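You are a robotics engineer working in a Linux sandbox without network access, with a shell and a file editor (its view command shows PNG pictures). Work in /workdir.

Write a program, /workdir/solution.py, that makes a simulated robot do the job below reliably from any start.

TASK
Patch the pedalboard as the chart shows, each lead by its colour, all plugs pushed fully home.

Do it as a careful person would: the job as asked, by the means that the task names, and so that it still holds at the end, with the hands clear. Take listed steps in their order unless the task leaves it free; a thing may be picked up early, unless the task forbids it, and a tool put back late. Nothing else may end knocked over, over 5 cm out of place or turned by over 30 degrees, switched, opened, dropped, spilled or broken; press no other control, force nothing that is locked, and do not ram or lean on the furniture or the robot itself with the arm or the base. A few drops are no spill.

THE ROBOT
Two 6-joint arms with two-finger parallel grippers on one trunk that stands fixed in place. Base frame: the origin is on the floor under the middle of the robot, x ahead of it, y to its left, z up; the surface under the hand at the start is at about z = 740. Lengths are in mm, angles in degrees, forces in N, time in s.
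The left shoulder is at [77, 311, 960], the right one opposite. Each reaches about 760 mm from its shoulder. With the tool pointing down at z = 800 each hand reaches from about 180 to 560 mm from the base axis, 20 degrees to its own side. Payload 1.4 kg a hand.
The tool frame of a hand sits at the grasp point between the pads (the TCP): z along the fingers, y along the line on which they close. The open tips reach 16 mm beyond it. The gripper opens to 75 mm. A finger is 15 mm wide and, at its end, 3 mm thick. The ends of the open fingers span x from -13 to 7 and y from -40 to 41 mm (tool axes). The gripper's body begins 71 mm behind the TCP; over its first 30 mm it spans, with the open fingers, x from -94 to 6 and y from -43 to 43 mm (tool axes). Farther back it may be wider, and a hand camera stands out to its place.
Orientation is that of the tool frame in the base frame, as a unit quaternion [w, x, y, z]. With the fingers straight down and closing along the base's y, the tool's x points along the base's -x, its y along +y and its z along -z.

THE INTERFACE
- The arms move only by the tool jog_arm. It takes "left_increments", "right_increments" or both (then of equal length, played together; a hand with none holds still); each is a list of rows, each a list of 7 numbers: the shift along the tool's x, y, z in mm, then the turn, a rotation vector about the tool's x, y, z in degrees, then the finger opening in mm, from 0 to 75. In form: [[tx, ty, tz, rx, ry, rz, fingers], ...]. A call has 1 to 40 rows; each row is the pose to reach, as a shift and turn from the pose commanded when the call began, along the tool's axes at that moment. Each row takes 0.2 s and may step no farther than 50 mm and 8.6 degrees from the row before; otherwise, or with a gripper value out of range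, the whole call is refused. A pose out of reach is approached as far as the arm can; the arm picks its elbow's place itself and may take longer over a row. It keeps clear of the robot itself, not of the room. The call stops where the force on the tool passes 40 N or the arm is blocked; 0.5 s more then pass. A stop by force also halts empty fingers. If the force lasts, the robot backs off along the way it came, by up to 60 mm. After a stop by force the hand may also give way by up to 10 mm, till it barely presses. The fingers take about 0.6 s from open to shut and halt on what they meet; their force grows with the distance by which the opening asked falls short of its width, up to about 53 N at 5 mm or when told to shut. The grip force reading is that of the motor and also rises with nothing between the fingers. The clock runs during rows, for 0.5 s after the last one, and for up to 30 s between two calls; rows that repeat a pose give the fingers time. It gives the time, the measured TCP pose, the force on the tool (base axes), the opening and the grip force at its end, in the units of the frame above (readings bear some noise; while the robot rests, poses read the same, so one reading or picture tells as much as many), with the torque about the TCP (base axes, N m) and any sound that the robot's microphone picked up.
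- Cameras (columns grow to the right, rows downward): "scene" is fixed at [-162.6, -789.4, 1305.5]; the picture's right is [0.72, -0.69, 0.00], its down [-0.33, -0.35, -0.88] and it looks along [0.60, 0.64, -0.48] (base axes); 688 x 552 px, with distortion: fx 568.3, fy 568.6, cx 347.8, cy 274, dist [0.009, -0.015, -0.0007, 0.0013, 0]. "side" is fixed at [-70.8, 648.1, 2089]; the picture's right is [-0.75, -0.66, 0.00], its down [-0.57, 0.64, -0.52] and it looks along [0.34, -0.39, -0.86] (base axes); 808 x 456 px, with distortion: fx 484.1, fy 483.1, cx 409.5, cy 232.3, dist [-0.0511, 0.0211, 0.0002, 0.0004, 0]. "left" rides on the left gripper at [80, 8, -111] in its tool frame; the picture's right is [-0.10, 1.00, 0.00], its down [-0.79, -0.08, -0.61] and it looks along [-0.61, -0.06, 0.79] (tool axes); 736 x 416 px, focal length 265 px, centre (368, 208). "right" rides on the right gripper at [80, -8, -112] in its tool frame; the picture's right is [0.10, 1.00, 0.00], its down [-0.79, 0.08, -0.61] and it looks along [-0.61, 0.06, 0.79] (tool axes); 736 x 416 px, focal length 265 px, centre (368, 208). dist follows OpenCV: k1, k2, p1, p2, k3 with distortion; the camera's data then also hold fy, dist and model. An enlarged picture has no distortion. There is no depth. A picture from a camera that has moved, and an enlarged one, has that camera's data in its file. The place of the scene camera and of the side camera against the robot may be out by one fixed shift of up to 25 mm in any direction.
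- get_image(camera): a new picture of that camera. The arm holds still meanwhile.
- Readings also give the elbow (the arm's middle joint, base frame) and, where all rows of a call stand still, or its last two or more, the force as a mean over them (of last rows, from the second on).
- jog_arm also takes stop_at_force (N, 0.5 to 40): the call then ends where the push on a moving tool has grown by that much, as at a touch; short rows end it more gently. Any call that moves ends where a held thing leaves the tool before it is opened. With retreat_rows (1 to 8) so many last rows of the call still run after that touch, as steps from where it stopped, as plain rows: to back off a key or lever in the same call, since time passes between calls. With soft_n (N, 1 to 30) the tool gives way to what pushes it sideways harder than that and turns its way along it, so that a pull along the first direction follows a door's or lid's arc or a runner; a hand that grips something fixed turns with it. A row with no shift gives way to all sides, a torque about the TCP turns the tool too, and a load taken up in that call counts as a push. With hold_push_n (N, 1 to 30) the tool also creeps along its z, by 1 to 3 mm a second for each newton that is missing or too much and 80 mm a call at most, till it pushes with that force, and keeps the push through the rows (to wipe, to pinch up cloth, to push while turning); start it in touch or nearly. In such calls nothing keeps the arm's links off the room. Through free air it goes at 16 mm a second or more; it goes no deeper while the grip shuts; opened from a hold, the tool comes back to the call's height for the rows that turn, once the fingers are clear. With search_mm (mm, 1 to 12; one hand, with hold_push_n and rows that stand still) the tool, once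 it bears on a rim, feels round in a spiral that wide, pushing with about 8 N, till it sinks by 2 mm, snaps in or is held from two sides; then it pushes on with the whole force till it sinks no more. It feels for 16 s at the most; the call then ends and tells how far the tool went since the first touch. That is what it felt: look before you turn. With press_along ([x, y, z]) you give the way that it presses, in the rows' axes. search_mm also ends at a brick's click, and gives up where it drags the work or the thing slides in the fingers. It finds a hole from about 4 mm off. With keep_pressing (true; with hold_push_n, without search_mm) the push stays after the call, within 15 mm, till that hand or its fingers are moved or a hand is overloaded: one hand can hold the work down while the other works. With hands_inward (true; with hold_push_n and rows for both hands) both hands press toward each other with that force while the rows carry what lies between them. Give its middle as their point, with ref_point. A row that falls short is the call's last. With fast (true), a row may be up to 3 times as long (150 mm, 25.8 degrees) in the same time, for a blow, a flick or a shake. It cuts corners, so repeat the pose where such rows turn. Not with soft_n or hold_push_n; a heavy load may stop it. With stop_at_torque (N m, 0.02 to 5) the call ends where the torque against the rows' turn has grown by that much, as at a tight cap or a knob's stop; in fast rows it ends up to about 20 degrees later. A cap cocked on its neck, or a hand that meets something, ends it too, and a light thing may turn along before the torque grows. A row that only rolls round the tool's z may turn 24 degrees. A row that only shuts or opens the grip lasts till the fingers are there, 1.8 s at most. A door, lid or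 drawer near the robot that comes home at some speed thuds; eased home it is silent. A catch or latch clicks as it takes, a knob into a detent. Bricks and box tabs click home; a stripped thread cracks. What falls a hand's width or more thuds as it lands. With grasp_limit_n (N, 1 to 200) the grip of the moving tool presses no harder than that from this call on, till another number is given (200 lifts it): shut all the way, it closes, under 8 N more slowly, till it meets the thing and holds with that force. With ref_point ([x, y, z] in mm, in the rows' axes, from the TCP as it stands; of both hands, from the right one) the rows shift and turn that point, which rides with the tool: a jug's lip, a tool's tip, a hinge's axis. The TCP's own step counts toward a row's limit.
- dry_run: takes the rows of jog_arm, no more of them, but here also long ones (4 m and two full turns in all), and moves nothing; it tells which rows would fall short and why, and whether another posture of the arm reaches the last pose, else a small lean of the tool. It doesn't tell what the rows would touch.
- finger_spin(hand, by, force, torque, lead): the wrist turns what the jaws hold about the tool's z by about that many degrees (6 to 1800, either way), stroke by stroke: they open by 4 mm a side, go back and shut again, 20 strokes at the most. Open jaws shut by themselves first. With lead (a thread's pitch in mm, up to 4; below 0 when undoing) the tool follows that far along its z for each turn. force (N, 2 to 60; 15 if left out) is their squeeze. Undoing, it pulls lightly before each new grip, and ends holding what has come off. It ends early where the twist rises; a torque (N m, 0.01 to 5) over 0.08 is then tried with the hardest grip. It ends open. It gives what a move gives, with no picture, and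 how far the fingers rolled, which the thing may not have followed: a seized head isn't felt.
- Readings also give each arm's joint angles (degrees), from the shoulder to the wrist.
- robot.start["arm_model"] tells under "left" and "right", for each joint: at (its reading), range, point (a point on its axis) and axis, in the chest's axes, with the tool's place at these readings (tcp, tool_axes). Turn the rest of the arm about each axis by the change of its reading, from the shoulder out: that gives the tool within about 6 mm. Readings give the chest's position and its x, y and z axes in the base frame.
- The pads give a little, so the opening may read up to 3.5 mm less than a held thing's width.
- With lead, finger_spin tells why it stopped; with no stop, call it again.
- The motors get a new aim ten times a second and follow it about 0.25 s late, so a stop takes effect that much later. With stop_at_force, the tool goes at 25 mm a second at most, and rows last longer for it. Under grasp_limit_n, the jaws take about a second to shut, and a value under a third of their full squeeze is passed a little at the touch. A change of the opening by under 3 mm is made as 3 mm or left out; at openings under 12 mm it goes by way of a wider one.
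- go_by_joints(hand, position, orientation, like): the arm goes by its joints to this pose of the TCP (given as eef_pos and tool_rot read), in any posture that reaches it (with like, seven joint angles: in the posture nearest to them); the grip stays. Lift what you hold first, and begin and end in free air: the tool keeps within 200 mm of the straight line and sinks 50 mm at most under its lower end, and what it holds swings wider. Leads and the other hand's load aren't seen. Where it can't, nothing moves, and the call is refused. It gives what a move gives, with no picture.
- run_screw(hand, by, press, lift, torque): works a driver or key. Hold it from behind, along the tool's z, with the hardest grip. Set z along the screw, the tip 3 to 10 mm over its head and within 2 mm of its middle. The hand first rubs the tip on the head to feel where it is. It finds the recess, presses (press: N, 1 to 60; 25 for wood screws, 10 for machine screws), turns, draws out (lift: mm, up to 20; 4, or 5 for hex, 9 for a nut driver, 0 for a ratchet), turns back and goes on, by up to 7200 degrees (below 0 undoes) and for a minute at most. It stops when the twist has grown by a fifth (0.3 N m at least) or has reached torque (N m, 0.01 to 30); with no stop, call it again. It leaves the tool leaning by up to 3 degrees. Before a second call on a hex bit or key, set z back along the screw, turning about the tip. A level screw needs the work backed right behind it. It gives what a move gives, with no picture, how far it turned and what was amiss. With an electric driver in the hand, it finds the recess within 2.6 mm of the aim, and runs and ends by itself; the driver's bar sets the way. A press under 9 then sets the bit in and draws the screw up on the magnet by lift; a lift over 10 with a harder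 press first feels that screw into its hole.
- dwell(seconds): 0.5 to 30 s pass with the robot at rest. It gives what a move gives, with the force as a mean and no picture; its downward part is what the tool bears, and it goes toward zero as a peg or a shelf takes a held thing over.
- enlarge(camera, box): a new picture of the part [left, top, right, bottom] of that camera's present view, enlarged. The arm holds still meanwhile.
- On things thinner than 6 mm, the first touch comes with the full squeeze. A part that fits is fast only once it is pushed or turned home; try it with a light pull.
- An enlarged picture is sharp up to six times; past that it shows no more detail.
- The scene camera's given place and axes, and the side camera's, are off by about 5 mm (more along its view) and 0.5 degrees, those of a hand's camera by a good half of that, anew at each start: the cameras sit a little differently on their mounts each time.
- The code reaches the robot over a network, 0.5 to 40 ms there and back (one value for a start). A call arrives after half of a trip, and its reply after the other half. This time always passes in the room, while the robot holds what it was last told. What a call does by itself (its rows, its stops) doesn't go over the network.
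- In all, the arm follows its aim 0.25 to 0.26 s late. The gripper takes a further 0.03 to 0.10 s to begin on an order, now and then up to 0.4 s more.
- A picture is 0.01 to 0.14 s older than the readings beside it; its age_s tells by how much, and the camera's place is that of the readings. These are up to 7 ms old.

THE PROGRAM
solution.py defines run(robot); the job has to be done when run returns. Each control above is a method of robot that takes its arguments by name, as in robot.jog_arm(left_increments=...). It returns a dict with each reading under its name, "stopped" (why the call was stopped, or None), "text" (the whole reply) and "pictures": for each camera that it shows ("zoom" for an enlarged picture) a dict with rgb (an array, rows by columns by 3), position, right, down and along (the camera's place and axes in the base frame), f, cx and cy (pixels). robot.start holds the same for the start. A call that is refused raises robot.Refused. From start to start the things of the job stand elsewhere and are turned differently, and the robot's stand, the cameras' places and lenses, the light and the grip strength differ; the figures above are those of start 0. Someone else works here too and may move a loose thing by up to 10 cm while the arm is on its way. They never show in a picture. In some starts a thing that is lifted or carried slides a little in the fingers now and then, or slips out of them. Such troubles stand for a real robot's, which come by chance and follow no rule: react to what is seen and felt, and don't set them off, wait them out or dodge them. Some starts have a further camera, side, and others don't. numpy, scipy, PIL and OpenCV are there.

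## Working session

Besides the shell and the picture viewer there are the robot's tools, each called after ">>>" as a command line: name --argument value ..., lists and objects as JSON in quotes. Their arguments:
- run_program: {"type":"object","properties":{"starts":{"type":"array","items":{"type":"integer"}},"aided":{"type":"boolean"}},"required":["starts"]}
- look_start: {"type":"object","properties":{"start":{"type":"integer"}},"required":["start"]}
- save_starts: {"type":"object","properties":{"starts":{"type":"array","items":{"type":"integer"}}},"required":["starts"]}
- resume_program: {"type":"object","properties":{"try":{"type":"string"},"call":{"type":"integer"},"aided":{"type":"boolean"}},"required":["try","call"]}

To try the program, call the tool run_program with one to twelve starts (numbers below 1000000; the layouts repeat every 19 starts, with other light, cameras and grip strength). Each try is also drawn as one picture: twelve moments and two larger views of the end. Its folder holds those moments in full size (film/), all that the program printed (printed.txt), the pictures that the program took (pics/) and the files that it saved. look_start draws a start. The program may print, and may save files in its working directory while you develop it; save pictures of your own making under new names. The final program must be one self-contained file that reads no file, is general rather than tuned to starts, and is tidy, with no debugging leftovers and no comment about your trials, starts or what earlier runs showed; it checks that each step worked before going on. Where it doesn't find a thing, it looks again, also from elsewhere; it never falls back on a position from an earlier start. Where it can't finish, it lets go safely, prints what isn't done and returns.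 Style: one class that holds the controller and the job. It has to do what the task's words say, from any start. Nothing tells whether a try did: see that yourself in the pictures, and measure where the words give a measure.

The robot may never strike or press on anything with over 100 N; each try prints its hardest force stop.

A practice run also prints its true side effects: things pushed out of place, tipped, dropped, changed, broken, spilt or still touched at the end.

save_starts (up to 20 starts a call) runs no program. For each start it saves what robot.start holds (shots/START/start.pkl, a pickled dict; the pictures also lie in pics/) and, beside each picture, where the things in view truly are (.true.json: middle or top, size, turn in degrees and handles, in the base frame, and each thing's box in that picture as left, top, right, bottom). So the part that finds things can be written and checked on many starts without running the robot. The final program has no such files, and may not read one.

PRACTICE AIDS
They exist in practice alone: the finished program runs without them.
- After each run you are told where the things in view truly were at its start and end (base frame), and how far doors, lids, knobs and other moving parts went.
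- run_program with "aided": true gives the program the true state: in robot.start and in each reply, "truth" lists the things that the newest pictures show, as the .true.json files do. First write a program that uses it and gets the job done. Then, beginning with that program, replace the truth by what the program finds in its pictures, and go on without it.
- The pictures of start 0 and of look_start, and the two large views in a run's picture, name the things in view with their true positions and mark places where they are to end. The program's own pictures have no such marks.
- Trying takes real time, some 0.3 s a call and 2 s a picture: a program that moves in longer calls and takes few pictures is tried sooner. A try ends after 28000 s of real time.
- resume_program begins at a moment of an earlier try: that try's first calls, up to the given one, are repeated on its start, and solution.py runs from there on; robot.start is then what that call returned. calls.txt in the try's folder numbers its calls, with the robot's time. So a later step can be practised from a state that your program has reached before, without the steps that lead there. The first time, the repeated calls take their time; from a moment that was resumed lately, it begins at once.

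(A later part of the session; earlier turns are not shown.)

```bash
cd /workdir && cat src/a_geom.py src/c_read.py && sed -n 1,70p src/b_board.py && cat tmp/x3.py tmp/full.py dev/dbg.py dev/build.sh
```

```text
"""Patches a pedalboard as its chart shows, with two soft arms that are guided by their hand cameras."""
from collections import Counter
from itertools import chain, islice, product
from types import SimpleNamespace as Record

import cv2
import numpy as np
from scipy.spatial.transform import Rotation

HANDS = ("left", "right")
SIDE = {"left": 1, "right": -1}
JOINTS = [0, 1, 3, 4, 5, 6]  # the entries of a joint reading that move
UP = np.array([0.0, 0.0, 1.0])
TABLE = 740.0


# ---------------------------------------------------------------- geometry

def unit(v):
    return v / (np.linalg.norm(v, axis=-1, keepdims=True) + 1e-12)


def turn(vector):
    """Rotation matrix of a rotation vector in degrees."""
    return cv2.Rodrigues(np.radians(np.asarray(vector, float)))[0]


def turn_of(matrix):
    return np.degrees(Rotation.from_matrix(matrix).as_rotvec())


def wrap(angle):
    return (angle + 180.0) % 360.0 - 180.0


def heading(v):
    return np.degrees(np.arctan2(v[1], v[0]))


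def toward(yaw):
    return np.array([np.cos(np.radians(yaw)), np.sin(np.radians(yaw)), 0.0])


def tool_axes(yaw, lean, bank=0.0):
    """A tool that points down, leans its fingers toward yaw, and has its camera behind them."""
    return turn([0, 0, yaw]) @ turn([bank, 0, 0]) @ turn([0, -lean, 0]) @ np.diag([-1.0, 1.0, -1.0])


def yaw_of(axes):
    return heading(axes[:, 1]) - 90


def slope_of(way):
    return np.degrees(np.arcsin(np.clip(way[2], -1, 1)))


def forward(arm, q, jacobian=False):
    """Place and axes of the tool at joint angles q; on request also their change per degree."""
    axes, shift, lines, points = np.eye(3), np.zeros(3), [], []
    for axis, point, angle in zip(arm.axes, arm.points, q - arm.zero):
        lines.append(axes @ axis)
        points.append(axes @ point + shift)
        step = turn(axis * angle)
        shift = shift + axes @ (point - step @ point)
        axes = axes @ step
    place, axes = axes @ arm.tcp + shift, axes @ arm.tool
    if not jacobian:
        return place, axes
    lines = np.array(lines)
    return place, axes, np.vstack([np.radians(np.cross(lines, place - np.array(points))).T, lines.T])


def inverse(arm, place, axes, margin=0.0):
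    """Joint angles, elbow up, that put the tool there and keep a margin to the limits; or None."""
    wrist = place - axes @ arm.wrist - arm.points[0]
    swing = heading(wrist) * arm.axes[0, 2]
    weight = np.array([1, 1, 1, 3, 3, 3.0])
    q = np.array([swing, 25, 90, 50, 90, 0.0])
    q[5] = np.clip(np.sign(arm.axes[5, 2]) * wrap(heading(axes[:, 1]) - 90 - heading(wrist)), -110, 110)
    for _ in range(25):
        now, now_axes, jac = forward(arm, q, True)
        miss = np.r_[place - now, turn_of(axes @ now_axes.T)]
        if np.abs(miss).max() < 0.01:
            room = np.minimum(q - arm.limits[:, 0], arm.limits[:, 1] - q)
            return q if room.min() >= margin and q[2] >= 25 + margin else None
        jac = jac * weight[:, None]
        step = np.linalg.solve(jac.T @ jac + 0.01 * np.eye(6), jac.T @ (miss * weight))
        q = np.clip(q + step * min(1.0, 25 / np.abs(step).max()), arm.limits[:, 0], arm.limits[:, 1])
    return None


# ---------------------------------------------------------------- cameras

def project(view, points):
    local = (points - view.place) @ view.axes
    return view.f * local[..., :2] / np.maximum(local[..., 2:], 1.0) + view.centre


def rays(view, pixels):
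    flat = (np.asarray(pixels, float) - view.centre) / view.f
    return np.concatenate([flat, np.ones(flat.shape[:-1] + (1,))], -1) @ view.axes.T


def on_level(view, pixels, z):
    """Where the rays through these pixels meet the level plane z."""
    ray = rays(view, pixels)
    return view.place + ray * (z - view.place[2]) / np.minimum(ray[..., 2:], -1e-3)


def placed(view, place, axes):
    return Record(**{**vars(view), "place": place, "axes": axes})


def nudged(view, step, pivot):
    spin = turn(step[:3])
    return placed(view, pivot + spin @ (view.place - pivot) + step[3:6], spin @ view.axes)


def sample(image, pixels):
    grid = pixels.reshape(len(pixels), -1, 2).astype(np.float32)
    found = cv2.remap(image, grid, None, cv2.INTER_LINEAR, borderMode=cv2.BORDER_REPLICATE)
    return found.reshape(pixels.shape[:-1] + image.shape[2:])


def inside(view, pixels, border=3):
    height, width = view.rgb.shape[:2]
    return ((pixels > border) & (pixels < [width - 1 - border, height - 1 - border])).all(-1)



# ---------------------------------------------------------------- the chart

def patches(mask):
    """The outlines, areas and middles of the largest connected parts of a mask, the largest first."""
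    mask = cv2.morphologyEx(mask.astype(np.uint8), cv2.MORPH_CLOSE, np.ones((3, 3), np.uint8))
    outlines = cv2.findContours(mask, cv2.RETR_CCOMP, cv2.CHAIN_APPROX_NONE)[0]
    parts = [Record(outline=outline, area=-cv2.contourArea(outline, True), middle=outline[:, 0].mean(0)) for outline in outlines]
    return sorted((part for part in parts if part.area > 3), key=lambda part: -part.area)[:12]


def pedal_rows(view):
    """What may be the chart's row of pedals: its outline, and the pixels from its first pedal to its last."""
    pedals, rows = pedal_masks(view.rgb), []
    for first, third, last in product(*map(patches, (colour_maps(view)["black"] > 0.5, pedals[2], pedals[3]))):
        span = last.middle - first.middle
        if (np.linalg.norm(first.middle + 0.7 * span - third.middle) < 0.1 * np.linalg.norm(span)
                and all(0.015 < icon.area / (span @ span) < 0.2 for icon in (first, third, last))):
            rows.append(Record(outline=cv2.convexHull(np.vstack([icon.outline for icon in (first, third, last)])),
                               middle=first.middle + 0.47 * span, span=span))
    return rows


def wiring(view):
    """The two jacks of each colour, told by the lines that run into the chart's row of pedals; or None."""
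    maps = colour_maps(view)
    for row in pedal_rows(view):
        strip = cv2.fillConvexPoly(np.zeros(view.rgb.shape[:2], np.uint8), row.outline, 1)
        strip = cv2.dilate(strip, np.ones((5, 5), np.uint8))
        ends = sorted((end.middle @ row.span / (row.span @ row.span), colour)
                      for colour in TINTS for end in patches(maps[colour] * strip > 0.5)[:2])
        steps = np.diff([along for along, _ in ends])
        if len(ends) == len(JACKS) and 0.07 < steps.min() and steps.max() < 0.29:
            return {colour: tuple(jack for jack, end in enumerate(ends) if end[1] == colour) for colour in TINTS}
    return None

# ---------------------------------------------------------------- edges

def find_edges(view, points, tangents, outward, tints, reach, floor=5.0):
    """Searches across each model edge point for the step where its tint falls off outward.

    Returns the indices of the points that were found, their pixels and the search directions.
    """
    if len(points) == 0:
        return np.zeros(0, int), np.zeros((0, 2)), np.zeros((0, 2))
    at = project(view, points)
    along = unit(project(view, points + 0.2 * tangents) - at)
    across = np.c_[-along[:, 1], along[:, 0]]
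    across *= np.sign(((project(view, points + 0.2 * outward) - at) * across).sum(1))[:, None]
    steps = np.arange(-reach - 1.5, reach + 1.51, 0.5)
    line = at[:, None] + across[:, None] * steps[None, :, None]
    profile = sum(sample(view.rgb, line + along[:, None] * side) for side in (-1, 0, 1)) / 3
    profile = (profile * tints[:, None]).sum(2)
    fall = profile[:, :-2] - profile[:, 2:]
    fall = (fall[:, :-2] + fall[:, 1:-1] + fall[:, 2:]) / 3
    peak = (fall[:, 1:-1] * (1 - 0.5 * (steps[3:-3] / reach) ** 2)).argmax(1) + 1
    before, best, after = (fall[np.arange(len(at)), peak + k] for k in (-1, 0, 1))
    offset = steps[peak + 2] + 0.25 * (before - after) / np.minimum(before - 2 * best + after, -1e-6)
    found = np.flatnonzero((best > floor) & (best >= before) & (best >= after))
    return found, (at + across * offset[:, None])[found], across[found]


def robust_step(residual, start, prior, scale, rounds=4):
    """Minimises outlier-proof pixel residuals plus a Gaussian prior about zero.

    Returns the solution, its information matrix and the residuals.
    """
    x = np.array(start, float)
    for _ in range(rounds):
        miss = residual(x)
        jac = np.array([(residual(x + step) - miss) / 0.01 for step in 0.01 * np.eye(len(x))]).T
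        weight = 1 / (1 + (miss / scale) ** 2) / (3 * scale) ** 2
        information = (jac * weight[:, None]).T @ jac + prior
        x = x - np.linalg.solve(information, jac.T @ (weight * miss) + prior @ x)
    return x, information, residual(x)


def fit_outline(view, outline, tint, spread, start, hidden=None):
    """Fits the parameters of a small thing's outline to its edges, with spread as their prior about zero.

    Returns them, and the share of the outline's points that agree.
    """
    prior, step = np.diag(1 / np.asarray(spread, float) ** 2), np.array(start, float)
    scale = view.f / np.linalg.norm(outline(step)[0].mean(0) - view.place)
    for reach in (2.8, 2.0, 1.2, 0.6, 0.4):
        reach = max(2.0, reach * scale)
        points, tangents, outward = outline(step)
        at = project(view, points)
        seen = np.flatnonzero(inside(view, at) & (True if hidden is None else sample(hidden, at[None])[0] == 0))
        tints = np.tile(unit(np.array(tint, float)), (len(seen), 1))
        found, pixels, normals = find_edges(view, points[seen], tangents[seen], outward[seen], tints, reach, 4.0)
        if len(found) < 12:
            return step, 0.0
        step, _, miss = robust_step(lambda x: ((project(view, outline(x)[0][seen[found]]) - pixels) * normals).sum(1),
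                                    step, prior, max(0.35, reach / 6), 3)
    return step, (np.abs(miss) < max(0.7, 0.2 * scale)).sum() / len(points)


# ---------------------------------------------------------------- the pedalboard
# Its frame: x into the jacks, y to the left, z up from the table.

PEDALS = ("junction", "tuner", "reverb", "boost")
JACK_NAMES = ("junction guitar", "junction amp", "tuner in", "tuner out",
              "reverb in", "reverb out", "boost in", "boost out")
JACKS = np.array([[-54.3, y + side, 47.0] for y in (150, 50, -50, -150) for side in (20, -20)])
class X(Debug):
    def shove(s,arm,helper,jack,hold):
        way=s.inward(); s.push(arm,8); rng=np.random.default_rng(s.calls)
        last=s.tip_offset(arm,jack)[0]; n=16.
        for k in range(26):
            b=np.array([0,0,0,rng.choice([-6,-3,0,3,6]),rng.choice([-3,0,3]),rng.choice([-2,0,2])],float); fz=rng.choice([-3,0,3])
            y=yield_of(arm,arm.q,arm.held.place,way); sg=np.where(y<0,-1,1)
            light=s.pressing(arm,arm.held.place,8*way,way); firm=s.pressing(arm,arm.held.place,n*way+fz*UP,way)+b*sg
            rest,down,back=(s.pressing(helper,FINGERTIPS,f) for f in (-6*UP,hold*UP,hold))
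            push=[firm]+[firm+arm.friction*sn*[1,1,1,.5,.5,.5] for sn in SHAKE]+[firm]
            ok=s.sweep((arm,[light]+push+[light]),(helper,[down]+[back]*len(push)+[rest]))
            off=s.tip_offset(arm,jack)
            s.trace('shove',n=n,heard=s.heard,off=off,jack=jack,b=b[3:],fz=fz,gain=off[0]-last,ok=ok,y=y*n,hand=arm.hand,F=s.force(arm))
            if 'snap' in s.heard or off[0]-8*FLEX>DEPTH+4: break
            if off[0]-last<1.5: n=min(n+.5,26.)
            last=off[0]
        s.push(arm,0)
def run(robot):
    d=X(robot); d.cap=2100
    try: d.run()
    finally: d.save()
def run(robot):
    d=Debug(robot); d.cap=2300
    try: d.run()
    finally: d.save()
import pickle, time, glob, os
class Debug(Patcher):
    def __init__(s,robot):
        s.tr=[]; s.moves=[]; s.out=open('log.txt','w'); s.truth=robot.start.get('truth'); s.calls=0
        super().__init__(s.proxy(robot))
    def say(s,*a):
        with np.printoptions(precision=2,suppress=True,linewidth=220): print(f'[{s.calls}]',*a,file=s.out,flush=True)
    def trace(s,tag,**d):
        d2={k:(Record(**{a:b for a,b in vars(v).items() if a!='rgb'}) if isinstance(v,Record) else v) for k,v in d.items()}
        s.tr.append(dict(tag=tag,call=s.calls,t=s.reading['t'],truth=s.truth,state=s.state.copy(),arms={h:dict(q=a.q.copy(),order=a.order.copy(),play=a.play.copy(),friction=a.friction.copy(),eye=a.eye.copy(),gaze=a.gaze.copy(),w=s.width(a),pose=s.pose(a)) for h,a in s.arms.items()},**d2))
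        with np.printoptions(precision=2,suppress=True,linewidth=220):
            s.say(tag,' '.join(f'{k}={round(float(v),2) if isinstance(v,(float,np.floating)) else v}' for k,v in d.items() if not isinstance(v,Record) and not k.startswith('_')))
        if tag in ('inspect','aim'): s.say('   TRUE',s.true_gap(d.get('jack',getattr(s,'jack',0))))
    def plug_in(s,arm,jack): s.jack=jack; s.snap('plug_in',hand=arm.hand,jack=jack); return super().plug_in(arm,jack)
    def true_gap(s,jack):
        T=s.truth or []
        b=[t for t in T if t['name']=='pedalboard']
        if not b: return None
        b=b[0]; R=turn([0,0,b['yaw']+90]); out=[]
        for t in T:
            if 'patch plug' in t['name']:
                l=(np.array(t['centre'])-[b['centre'][0],b['centre'][1],740])@R-JACKS[jack]
                if np.linalg.norm(l)<70 and abs(l[1])<15: out.append((l.round(1),t.get('tilt'),t.get('yaw')))
        return b['centre'],b['yaw'],out
    def look(s,arm,*a,**k):
        v=super().look(arm,*a,**k); s.trace('look',hand=arm.hand,view=v); return v
    def send(s,*tracks):
        ok=super().send(*tracks)
        for arm,orders in tracks:
            s.moves.append(dict(hand=arm.hand,call=s.calls,order=np.array(orders[-1]),q=arm.q.copy(),F=s.force(arm),M=np.array(s.reading[arm.hand+'_torque']),ok=ok,t=s.reading['t'],pose=s.pose(arm),w=s.width(arm),text=s.reading['text']))
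        odd=[l for l in s.reading['text'].split('\n') if not l.startswith(('left_','right_','chest','t:','left joints','right joints','stops so','stopped in'))]
        if odd: s.say('NOTE',odd)
        return ok
    def push_home(s,jack): s.jack=jack; s.snap('push_home',jack=jack); return super().push_home(jack)
    def locate(s,colour,count): s.snap('locate',colour=colour); return super().locate(colour,count)
    def snap(s,tag='',**extra):
        d={k:v for k,v in vars(s).items() if k not in ('robot','out','tr','moves')}
        def strip(o):
            if isinstance(o,Record):
                if hasattr(o,'view'): o.view=None
                for v in vars(o).values(): strip(v)
        for a in s.arms.values(): strip(a)
        d['reading']={k:v for k,v in d['reading'].items() if k!='pictures'}
        d['extra']=extra
        pickle.dump(d,open(f'snap_{s.calls}.pkl','wb')); s.say('SNAP',tag,{k:v for k,v in extra.items() if not isinstance(v,Record)})
    @classmethod
    def resume(cls,robot,run,call):
        s=cls.__new__(cls); vars(s).update(pickle.load(open(f'/workdir/runs/{run}/snap_{call}.pkl','rb')))
        s.tr=[]; s.moves=[]; s.out=open('log.txt','w'); s.robot=s.proxy(robot); return s
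    def proxy(s,robot):
        class Proxy:
            start=robot.start; Refused=robot.Refused
            def __getattr__(p,name):
                def f(**k):
                    s.calls+=1
                    if s.calls>getattr(s,'cap',1e9): raise RuntimeError('call cap')
                    r=getattr(robot,name)(**k)
                    if r.get('truth') is not None: s.truth=r['truth']
                    return r
                return f
        return Proxy()
    def save(s): pickle.dump(s.moves,open('moves.pkl','wb')); s.save2()
    def save2(s): pickle.dump(s.tr,open('trace.pkl','wb'))
    def drive_home(s,arm,jack): s.jack=jack; s.snap('drive_home',hand=arm.hand,jack=jack); return super().drive_home(arm,jack)
#!/bin/bash
# build.sh [experiment file]
cd /workdir
cat src/*.py > dev/sol.py
if [ -n "$1" ]; then cat dev/sol.py dev/dbg.py "$1" > solution.py; else cp dev/sol.py solution.py; fi
python3 -m py_compile solution.py
```

```bash
cd /workdir && cat src/c_plug.py && sed -n 70,220p src/b_board.py; cat tmp/sum.py tmp/show.py dev/lg.sh dev/ed.py
```

```text
# ---------------------------------------------------------------- the plugs
# A plug is the middle of its coloured barrel (place) and the way its pin points (way).

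BOOT, REAR, FRONT, COLLAR, TIP = -24.0, -14.1, 12.8, 17.8, 46.4  # along its axis
RADIUS, FILLET, BOOT_RADIUS = 7.07, 2.0, 4.34
DEPTH = TIP - COLLAR
CATCH, HOME = 11.0, 1.3  # how far a plug stands out at the jack's catch, and at the most when it counts as home
TINTS = {"red": (1, -0.8, -0.2), "yellow": (0.2, 0.8, -1), "green": (-0.6, 1, -0.4), "blue": (-0.5, -0.5, 1)}


def ramp(values, low, high):
    return np.clip((values - low) / (high - low), 0, 1)


def colour_maps(view):
    """For each lead's colour, and for black, how much each pixel is of it (0 to 1)."""
    hue, sat, val = hsv_of(view.rgb, 0.6)
    wood = hue[(hue > 20) & (hue < 37) & (sat > 0.38) & (sat < 0.7)]
    wood = np.median(wood) if len(wood) > 500 else 30
    vivid, pale = ramp(sat, 0.2, 0.34) * ramp(sat * val, 0.1, 0.18), ramp(sat, 0.08, 0.16) * ramp(val, 0.5, 0.65)
    tests = {"red": (ramp(np.abs(wrap(hue - 1)), 12, 7), vivid),
             "yellow": (ramp(hue - wood, 7, 12) * ramp(hue, 70, 62), ramp(sat, 0.3, 0.44) * ramp(sat * val, 0.24, 0.38)),
             "green": (ramp(np.abs(hue - 134), 32, 22), vivid),
             "blue": (ramp(np.abs(hue - 220), 22, 14), vivid)}
    maps, highlight = {"black": ramp(val, 0.45, 0.22)}, np.ones((2 * int(view.f / 36) + 1,) * 2, np.uint8)
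    for colour, (match, strong) in tests.items():
        maps[colour] = match * np.maximum(strong, pale * cv2.morphologyEx(match * strong, cv2.MORPH_CLOSE, highlight))
    return maps


def moved(plug, step):
    """A plug shifted by step[:3], with its pin swung and raised by step[3:] degrees."""
    side = unit(np.cross(plug.up, plug.way))
    way = unit(plug.way + np.radians(step[3] * side + step[4] * np.cross(plug.way, side)))
    return Record(**{**vars(plug), "place": plug.place + step[:3], "way": way})


def plug_outline(eye, plug, behind, sides):
    """Points on the rim of the barrel's colour as seen from eye: place, tangent and outward direction."""
    sight = eye - plug.place
    near = sight - plug.way * (sight @ plug.way)
    lift = RADIUS / max(np.linalg.norm(near), 1.5 * RADIUS)
    near = unit(near)
    side = np.cross(plug.way, near)

    def ring(*degrees):
        angles = np.radians(np.hstack(degrees))[:, None]
        return np.cos(angles) * near + np.sin(angles) * side

    front = ring(np.linspace(-62, 62, 16))
    rear = ring(np.linspace(105, 138, 6), np.linspace(222, 255, 6)) if behind else front
    grazing = sight - (REAR + FILLET) * plug.way - (RADIUS - FILLET) * rear
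    slant = np.clip(np.arctan2(np.abs((rear * grazing).sum(1)), np.abs(grazing @ plug.way)), 0, 1.4)[:, None]
    normal = np.cos(slant) * rear - np.sin(slant) * plug.way
    parts = [(FRONT * plug.way + (RADIUS - (0.05 if behind else 0.5)) * front, np.cross(plug.way, front), plug.way),
             ((REAR + FILLET) * plug.way + (RADIUS - FILLET) * rear + FILLET * normal, np.cross(plug.way, rear), normal)]
    if behind:
        boot = ring(np.linspace(-70, 70, 14))
        parts.append((REAR * plug.way + BOOT_RADIUS * boot, np.cross(plug.way, boot), -boot))
    for sign in (-1, 1) if sides else ():
        out = lift * near + sign * np.sqrt(1 - lift ** 2) * side
        parts.append((np.linspace(REAR + 3, FRONT - 1.5, 14)[:, None] * plug.way + RADIUS * out, plug.way, out))
    points, tangents, outward = (np.vstack(column) for column in zip(*(np.broadcast_arrays(*part) for part in parts)))
    return points + plug.place, tangents, outward


def fit_plug(view, plug, spread, hidden=None, sides=True):
    """Fits a plug to its barrel's edges; spread is the prior of the step for moved(), and share tells how well."""
    behind = unit(view.place - plug.place) @ plug.way < -0.35
    step, share = fit_outline(view, lambda x: plug_outline(view.place, moved(plug, x), behind, sides),
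                              TINTS[plug.colour], spread, np.zeros(5), hidden)
    return Record(**{**vars(moved(plug, step)), "share": share})


def best_fit(fits, enough):
    """The first of these fits whose share is enough, or else the best; a later one has to be clearly better."""
    best = None
    for fit in fits:
        best = fit if best is None or fit.share > best.share + 0.05 else best
        if best.share > enough:
            break
    return best


# Where to probe a plug: along, aside, toward the eye, and the weights of the lead's colour and of black there.
PROBES = np.array([(s, t, np.sqrt(49 - t * t), 0.04, 0) for s in (-10.5, -5, 0, 5, 10.5) for t in (-5, 0, 5)]
                  + [(s, t, 0, -0.04, 0) for s in (-9, 0, 9) for t in (-10, 10)]
                  + [(15.8, t, 6, -0.06, 0) for t in (-3, 0, 3)] + [(s, 0, 3, -0.04, -0.02) for s in (27, 33, 39)]
                  + [(-15.5, t, 0, -0.02, 0) for t in (-8.5, 8.5)]
                  + [(s, 0, 3, -0.03, 0.07) for s in (-18.5, -21)] + [(s, 0, 1, 0.08, 0) for s in (-28, -32)])


def best_plug(view, maps, colour, place, ways):
    """The best-matching plug that lies near a place along one of these ways."""
    ways = ways[:, None, None]
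    sight = view.place - place
    near = unit(sight - ways * (ways @ sight)[..., None])
    shifts = np.array([(s, t) for s in (-7, -3.5, 0, 3.5, 7) for t in (-1.5, 0, 1.5)])[None, :, None]
    places = place + shifts[..., :1] * ways + shifts[..., 1:] * np.cross(ways, near)
    at = project(view, places + PROBES[:, :1] * ways + PROBES[:, 1:2] * np.cross(ways, near) + PROBES[:, 2:3] * near)
    score = sample(maps[colour], at) @ PROBES[:, 3] + sample(maps["black"], at) @ PROBES[:, 4]
    score -= 0.1 * (~inside(view, at[..., np.abs(PROBES[:, 0]) < 25, :], 0)).sum(-1)
    way, shift = np.unravel_index(score.argmax(), score.shape)
    return Record(colour=colour, place=places[way, shift, 0], way=ways[way, 0, 0], up=UP, score=score.max())


def find_plugs(view, maps, colour, level=TABLE + RADIUS, slopes=(0,)):
    """The plugs of a colour in a view, if they lie near that level; the clearest first."""
    mask = cv2.morphologyEx((maps[colour] > 0.5).astype(np.uint8), cv2.MORPH_CLOSE, np.ones((3, 3), np.uint8))
    depth = cv2.distanceTransform(mask, cv2.DIST_L2, 5)
    peaks = np.argwhere((depth >= 2) & (depth >= cv2.dilate(depth, np.ones((5, 5), np.uint8))))[:, ::-1]
    thick = depth[peaks[:, 1], peaks[:, 0]]
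    places = on_level(view, peaks, level)
    thick = thick * ((places - view.place) @ view.axes[:, 2]) / view.f
    ways = np.array([unit(toward(yaw) + UP * np.tan(np.radians(slope))) for yaw in range(0, 360, 8) for slope in slopes])
    plugs, tried = [], []
    likely = np.flatnonzero((thick > 4.2) & (thick < 13) & (np.linalg.norm(places - view.place, axis=1) < 520))
    for n in likely[np.argsort(np.abs(thick[likely] - 8))]:
        if len(tried) < 30 and all(np.linalg.norm(places[n] - other) > 5 for other in tried):
            tried.append(places[n])
            plugs.append(best_plug(view, maps, colour, places[n], ways))
    plugs.sort(key=lambda plug: -plug.score)
    return [plug for n, plug in enumerate(plugs)
            if plug.score > 0.58 and all(np.linalg.norm(plug.place - other.place) > 13.5 for other in plugs[:n])]


def lies_under(lead, other):
    """Whether one lead passes under another: it is then seen in more pieces where they meet."""
    masks = [(colour > 0.4).astype(np.uint8) for colour in (lead, other)]
    pieces = []
    for mine, theirs in (masks, masks[::-1]):
        _, labels, stats, _ = cv2.connectedComponentsWithStats(mine)
        touching = np.unique(labels[(mine & cv2.dilate(theirs, np.ones((7, 7), np.uint8))) > 0])
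        pieces.append((stats[touching, cv2.CC_STAT_AREA] > 12).sum())
    return pieces[0] > pieces[1]


def plug_in_jack(jack, colour, gap=0.0):
    """A plug that stands out of a jack by gap more than when home, in the board's frame."""
    return Record(colour=colour, place=JACKS[jack] - [COLLAR + gap, 0, 0], way=np.array([1.0, 0, 0]), up=UP)


def cover_plug(mask, view, plug, length=TIP):
    """Marks what a plug hides in a view."""
    side = unit(np.cross(plug.way, view.place - plug.place))
    rim = [plug.place + along * plug.way + radius * out for out in (side, -side, np.cross(side, plug.way), np.cross(plug.way, side))
           for along, radius in ((BOOT, 5), (REAR, 9), (COLLAR, 9), (length, 4.5))]
    cv2.fillConvexPoly(mask, cv2.convexHull(np.round(project(view, np.array(rim))).astype(np.int32)), 1)
JACKS = np.array([[-54.3, y + side, 47.0] for y in (150, 50, -50, -150) for side in (20, -20)])
BOXES = [(np.array([-54, y - 39, 29.0]), np.array([54, y + 39, 75.1]), 4.0) for y in (150, 50, -50, -150)]
BOXES += [(np.array([-56, -215, 12.5]), np.array([56, 215, 29.3]), 3.5),
          (np.array([-100, -240, 0.0]), np.array([70, 240, 9.0]), 0.0)]
BARE_SPOTS = [y + side for y in (150, 50, -50, -150) for side in (20, -20)]  # y of places between knobs and switch
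PLATE, WORK_BOARD, WOOD, HOLE, DISPLAY, NUT = range(4, 10)
SHADES = np.array([[25, 25, 28], [225, 225, 225], [20, 150, 155], [230, 120, 20], [20, 20, 22],
                   [160, 162, 160], [150, 105, 65], [15, 15, 15], [30, 30, 30], [130, 125, 115]], float)


def cast(origin, directions):
    """For each ray, the box of the board that it meets first (or WOOD) and how far along."""
    hits = []
    directions = np.where(np.abs(directions) < 1e-9, 1e-9, directions)
    for low, high, radius in BOXES:
        a, b = (low + 0.3 * radius - origin) / directions, (high - 0.3 * radius - origin) / directions
        near, far = np.minimum(a, b).max(1), np.maximum(a, b).min(1)
        hits.append(np.where((near < far) & (near > 0), near, np.inf))
    hits = np.array(hits + [np.full(len(directions), 1e6)])
    return hits.argmin(0), hits.min(0)


def board_outline(eye):
    """Points on the board's edges as seen from eye: place, tangent, outward direction and part."""
    rows, axes = [], np.eye(3)

    def add(points, tangent, outward, part):
        rows.append(np.hstack(np.broadcast_arrays(points, tangent, outward) + (np.full((len(points), 1), part),)))

    for part, (low, high, radius) in enumerate(BOXES):
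        for a, b, c in ((0, 1, 2), (1, 2, 0), (2, 0, 1)):
            count = ((12, 10, 5), (12, 40, 0), (16, 44, 0))[max(0, part - 3)][a]
            for sb, sc in ((-1, -1), (-1, 1), (1, -1), (1, 1)) if count else ():
                points = np.zeros((count, 3))
                points[:, a] = np.linspace(low[a] + radius + 3, high[a] - radius - 3, count)
                points[:, b] = high[b] - radius if sb > 0 else low[b] + radius
                points[:, c] = high[c] - radius if sc > 0 else low[c] + radius
                out = unit(np.cross(axes[a], points[0] - eye))
                out *= np.sign(out[b] * sb + out[c] * sc)
                if part == WORK_BOARD and points[0, 2] > 0:
                    add(points, axes[a], axes[b] * sb if b != 2 else axes[c] * sc, part)
                elif part != WORK_BOARD and min(out[b] * sb, out[c] * sc) > 0.02:
                    add(points + radius * out, axes[a], out, part)
    angles = np.arange(12) * np.pi / 6
    ring = np.c_[0 * angles, np.cos(angles), np.sin(angles)]
    for jack in JACKS if eye[0] < -90 else ():
        add(jack + 3.3 * ring, np.cross(ring, axes[0]), ring, HOLE)
    for side, x in ((-1, -42.7), (1, -14.1)):
        y = 50 + 25.8 * side
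        add(np.linspace([-40, y, 75.4], [-17, y, 75.4], 6), axes[0], side * axes[1], DISPLAY)
        add(np.linspace([x, 27, 75.4], [x, 73, 75.4], 8), axes[1], side * axes[0], DISPLAY)
    rows = np.vstack(rows)
    return rows[:, :3], rows[:, 3:6], rows[:, 6:9], rows[:, 9].astype(int)


def board_edges(view, reach, hidden):
    """Matches the visible outline of the board; returns points, pixels, normals and the number sought."""
    points, tangents, outward, parts = board_outline(view.place)
    at, sight = project(view, points), points - view.place
    distance = np.linalg.norm(sight, axis=1)
    seen = inside(view, at) & (sight @ view.axes[:, 2] > 30) & (sample(hidden, at[None])[0] == 0)
    seen &= (1 - cast(view.place, sight)[1]) * distance < np.where(parts <= PLATE, 6, 1)
    aside = unit(np.cross(sight, tangents))
    aside *= (np.sign((aside * outward).sum(1)) * np.maximum(1.5, 2.5 * distance / view.f))[:, None]
    beyond, within = cast(view.place, sight + aside)[0], cast(view.place, sight - aside)[0]
    seen &= ((parts > WOOD) | (within == parts)) & ((parts > PLATE) | (beyond != parts))
    beyond = np.select([parts == HOLE, parts == DISPLAY, parts == WORK_BOARD], [NUT, 1, WOOD], beyond)
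    tints = SHADES[parts] - SHADES[beyond]
    seen &= np.linalg.norm(tints, axis=1) > 75
    tints = unit(tints)
    tints[parts == WORK_BOARD] = [-0.55, 0, 0.83]
    found, pixels, normals = find_edges(view, points[seen], tangents[seen], outward[seen], tints[seen], reach)
    return points[seen][found], pixels, normals, int(seen.sum())


def hsv_of(rgb, blur=0.8):
    smooth = cv2.GaussianBlur(rgb.astype(np.float32), (0, 0), blur) / 255
    return cv2.split(cv2.cvtColor(smooth, cv2.COLOR_RGB2HSV))


def pedal_masks(rgb):
    """Pixels in the colours of the four pedals, in their order."""
    hue, sat, val = hsv_of(rgb)
    return (val < 0.24, (sat < 0.2) & (val > 0.6), (hue > 160) & (hue < 195) & (sat > 0.47) & (val > 0.22),
            (hue > 12) & (hue < 38) & (sat > 0.72) & (val > 0.35))


def guess_board(view, hidden):
    """The x, y and yaw at which the pedals' tops best cover their colours, and how well (0 to 1)."""
    poses = np.stack(np.meshgrid(np.arange(320, 640, 10), np.arange(-260, 261, 10), np.arange(-40, 41, 5)), -1).reshape(-1, 3)
    cos, sin = np.cos(np.radians(poses[:, 2:])), np.sin(np.radians(poses[:, 2:]))
    score = 0
    for (low, high, _), mask in zip(BOXES, pedal_masks(view.rgb)):
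        top = [(x, y, high[2], 1) for x in (-48, 0, 46) for y in (low[1] + 6, high[1] - 6)]
        x, y, z, weight = np.array(top + [(-54, low[1] + 39, z, 1) for z in (36, 52)]
                                   + [(-58, low[1] + 39, 18, -1), (70, low[1] + 39, high[2], -1)]).T
        at = project(view, np.stack(np.broadcast_arrays(poses[:, :1] + x * cos - y * sin, poses[:, 1:2] + x * sin + y * cos,
                                                        z + TABLE), -1))
        votes = cv2.blur(np.where(hidden > 0, 0, mask).astype(np.float32), (3, 3))
        score = score + (sample(votes, at) * inside(view, at)) @ weight * (0.3 if low[1] > 100 else 1)
    return poses[score.argmax()], score.max() / 26.4


def board_shift(view, hidden, span):
    """The turn of the camera, within span pixels, that lays the model's pedals on their colours."""
    height, width = view.rgb.shape[:2]
    grid = np.stack(np.meshgrid(np.arange(0, width, 2), np.arange(0, height, 2)), -1)
    parts = cast(view.place, rays(view, grid.reshape(-1, 2)))[0].reshape(grid.shape[:2])
    if not (parts < PLATE).any():
        return np.zeros(3)
    score = 0
    for part, mask in enumerate(pedal_masks(view.rgb)):
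        votes = np.where(hidden > 0, 0, mask - 0.3)[::2, ::2].astype(np.float32)
        shape = (parts == part) | ((parts == PLATE) & (part == 0))
        score = score + cv2.matchTemplate(np.pad(votes, span // 2), shape.astype(np.float32), cv2.TM_CCORR) \
            * (0.4 if part == 0 else 1)
    shift = (np.array(np.unravel_index(score.argmax(), score.shape))[::-1] - span // 2) * 2
    middle = grid[parts < PLATE].mean(0)
    return np.degrees(np.cross(unit(rays(view, middle + shift)), unit(rays(view, middle))))


def fit_board(view, pivot, covariance, hidden):
    """Corrects a view (in the board's frame) whose error about pivot has that covariance.

    Returns the correction, its covariance, and how many edge points agree of how many sought.
    """
    prior = np.linalg.inv(covariance)
    distance = np.linalg.norm(pivot - view.place)
    doubt = view.f * np.sqrt(np.trace(covariance[3:, 3:])) / distance + 100 * np.radians(
        np.sqrt(np.trace(covariance[:3, :3])))
    step, information, agree, sought = np.zeros(6), prior, 0, 0
    if doubt > 9:
        spin = board_shift(view, hidden, 2 * int(min(2 * doubt, 90) / 2))
        step = np.r_[spin, view.place - pivot - turn(spin) @ (view.place - pivot)]
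    for reach in (12, 9, 6, 4, 2.5, 2.5)[0 if doubt > 9 else 2:]:
        points, pixels, normals, sought = board_edges(nudged(view, step, pivot), reach, hidden)
        if len(points) < 12:
            return step, covariance, 0, sought
        step, information, miss = robust_step(
            lambda x: ((project(nudged(view, x, pivot), points) - pixels) * normals).sum(1),
            step, prior, max(0.45, reach / 6))
        agree = int((np.abs(miss) < max(0.9, 0.35 * view.f / distance)).sum())
    return step, np.linalg.inv(information), agree, sought

import sys,re,glob
for r in sorted(glob.glob(f'/workdir/runs/{sys.argv[1]}')):
    out=[]
    for l in open(r+'/log.txt'):
        n=re.match(r'\[(\d+)\] (.*)',l)
        if not n: continue
        c,t=n.groups()
        def g(k): 
            m=re.search(k+r'=(\S+)',t); return m.group(1) if m else ''
        if t.startswith('SNAP locate'): out.append(f"\n   {c}:L-{t.split(chr(39))[3][0]}")
        elif t.startswith('plan'): out.append(f"plan({g('hand')[0]},{g('lean')},j{g('jack')})")
        elif t.startswith('picked'): out.append(f"pick{'+' if g('sense')=='1' else '-'}w{float(g('w')):.0f}{'P' if g('pinned')=='True' else ''}")
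        elif t.startswith('lay '): out.append('lay')
        elif t.startswith('stage'): out.append('stage')
        elif t.startswith('tug '): out.append('TUG')
        elif t.startswith('tugging'): out.append('w'+g('w'))
        elif t.startswith('SNAP push_home'): out.append(f'{c}:PH'+t[-2])
        elif t.startswith('SNAP drive_home'): out.append('D'+t.split("'")[3][0])
        elif t.startswith('aim'): out.append('a') if out[-1][-1]!='a' else out.append(out.pop()+'a')
        elif t.startswith('enter'): out.append('e') if out[-1][-1]!='e' else out.append(out.pop()+'e')
        elif t.startswith('shove'):
            if re.match(r'[\d.]+$',out[-1]): out.pop()
            out.append(g('n')+('!' if 'snap' in t else ''))
        elif t.startswith('inspect'): out.append(f"j{g('jack')}={float(g('gap')):.0f}"+('?' if float(g('share'))<.35 else ''))
        elif t.startswith('stop'): out.append(f'{c}:STOP')
        elif t.startswith('held back'): out.append(f'{c}:HELD')
        elif t.startswith('no way'): out.append('noway')
        elif t.startswith('refused'): out.append(f'{c}:REFUSED')
        elif t.startswith('examine found=None'): out.append('x')
        elif t.startswith('guess'): out.append('guess')
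        elif t.startswith('located'): out.append(f"n{t.count('array')}")
        elif t.startswith('NOTE') and 'snap' not in t: out.append(f'{c}:'+t[5:40])
    print('==',r.split('/')[-1],' '.join(out))
import sys; sys.path.insert(0,'dev')
from tools import *
run=sys.argv[1]; calls=[int(c) for c in sys.argv[2].split(',')]; cols=int(sys.argv[3]) if len(sys.argv)>3 else 2
W=int(sys.argv[4]) if len(sys.argv)>4 else 640
tr,pic=load_run(run); ims=[]
for c in calls:
    cc=max(k for k in pic if k<=c); im=cv2.imread(pic[cc])
    for t in tr:
        if t['call']==cc and t['tag'] in('examine','hold','inspect') and 'plug' in t:
            v=t['view']; dots(im,v,plug_outline(v.place,t['plug'],unit(v.place-t['plug'].place)@t['plug'].way<-.35,t['tag']!='hold')[0],1,(255,255,255),1)
    im=cv2.resize(im,(W,W*416//736),interpolation=cv2.INTER_AREA); cv2.putText(im,str(cc),(4,18),0,.6,(0,0,255),2); ims.append(im)
while len(ims)%cols: ims.append(ims[0]*0)
cv2.imwrite('tmp/v.jpg',np.vstack([np.hstack(ims[i:i+cols]) for i in range(0,len(ims),cols)]))
#!/bin/bash
# lg.sh run [pattern]
grep -v '\] look' /workdir/runs/$1/log.txt | grep -E "${2:-.}" | cut -c1-${3:-230}
def sub(f,a,b,c=None):
    f='/workdir/src/'+f
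    s=open(f).read()
    if c is None:
        assert s.count(a)==1,(a,s.count(a)); s=s.replace(a,b)
    else:
        assert s.count(a)==1,(a,s.count(a))
        i=s.index(a); j=s.index(b,i); s=s[:i]+c+s[j:]
    open(f,'w').write(s)
```

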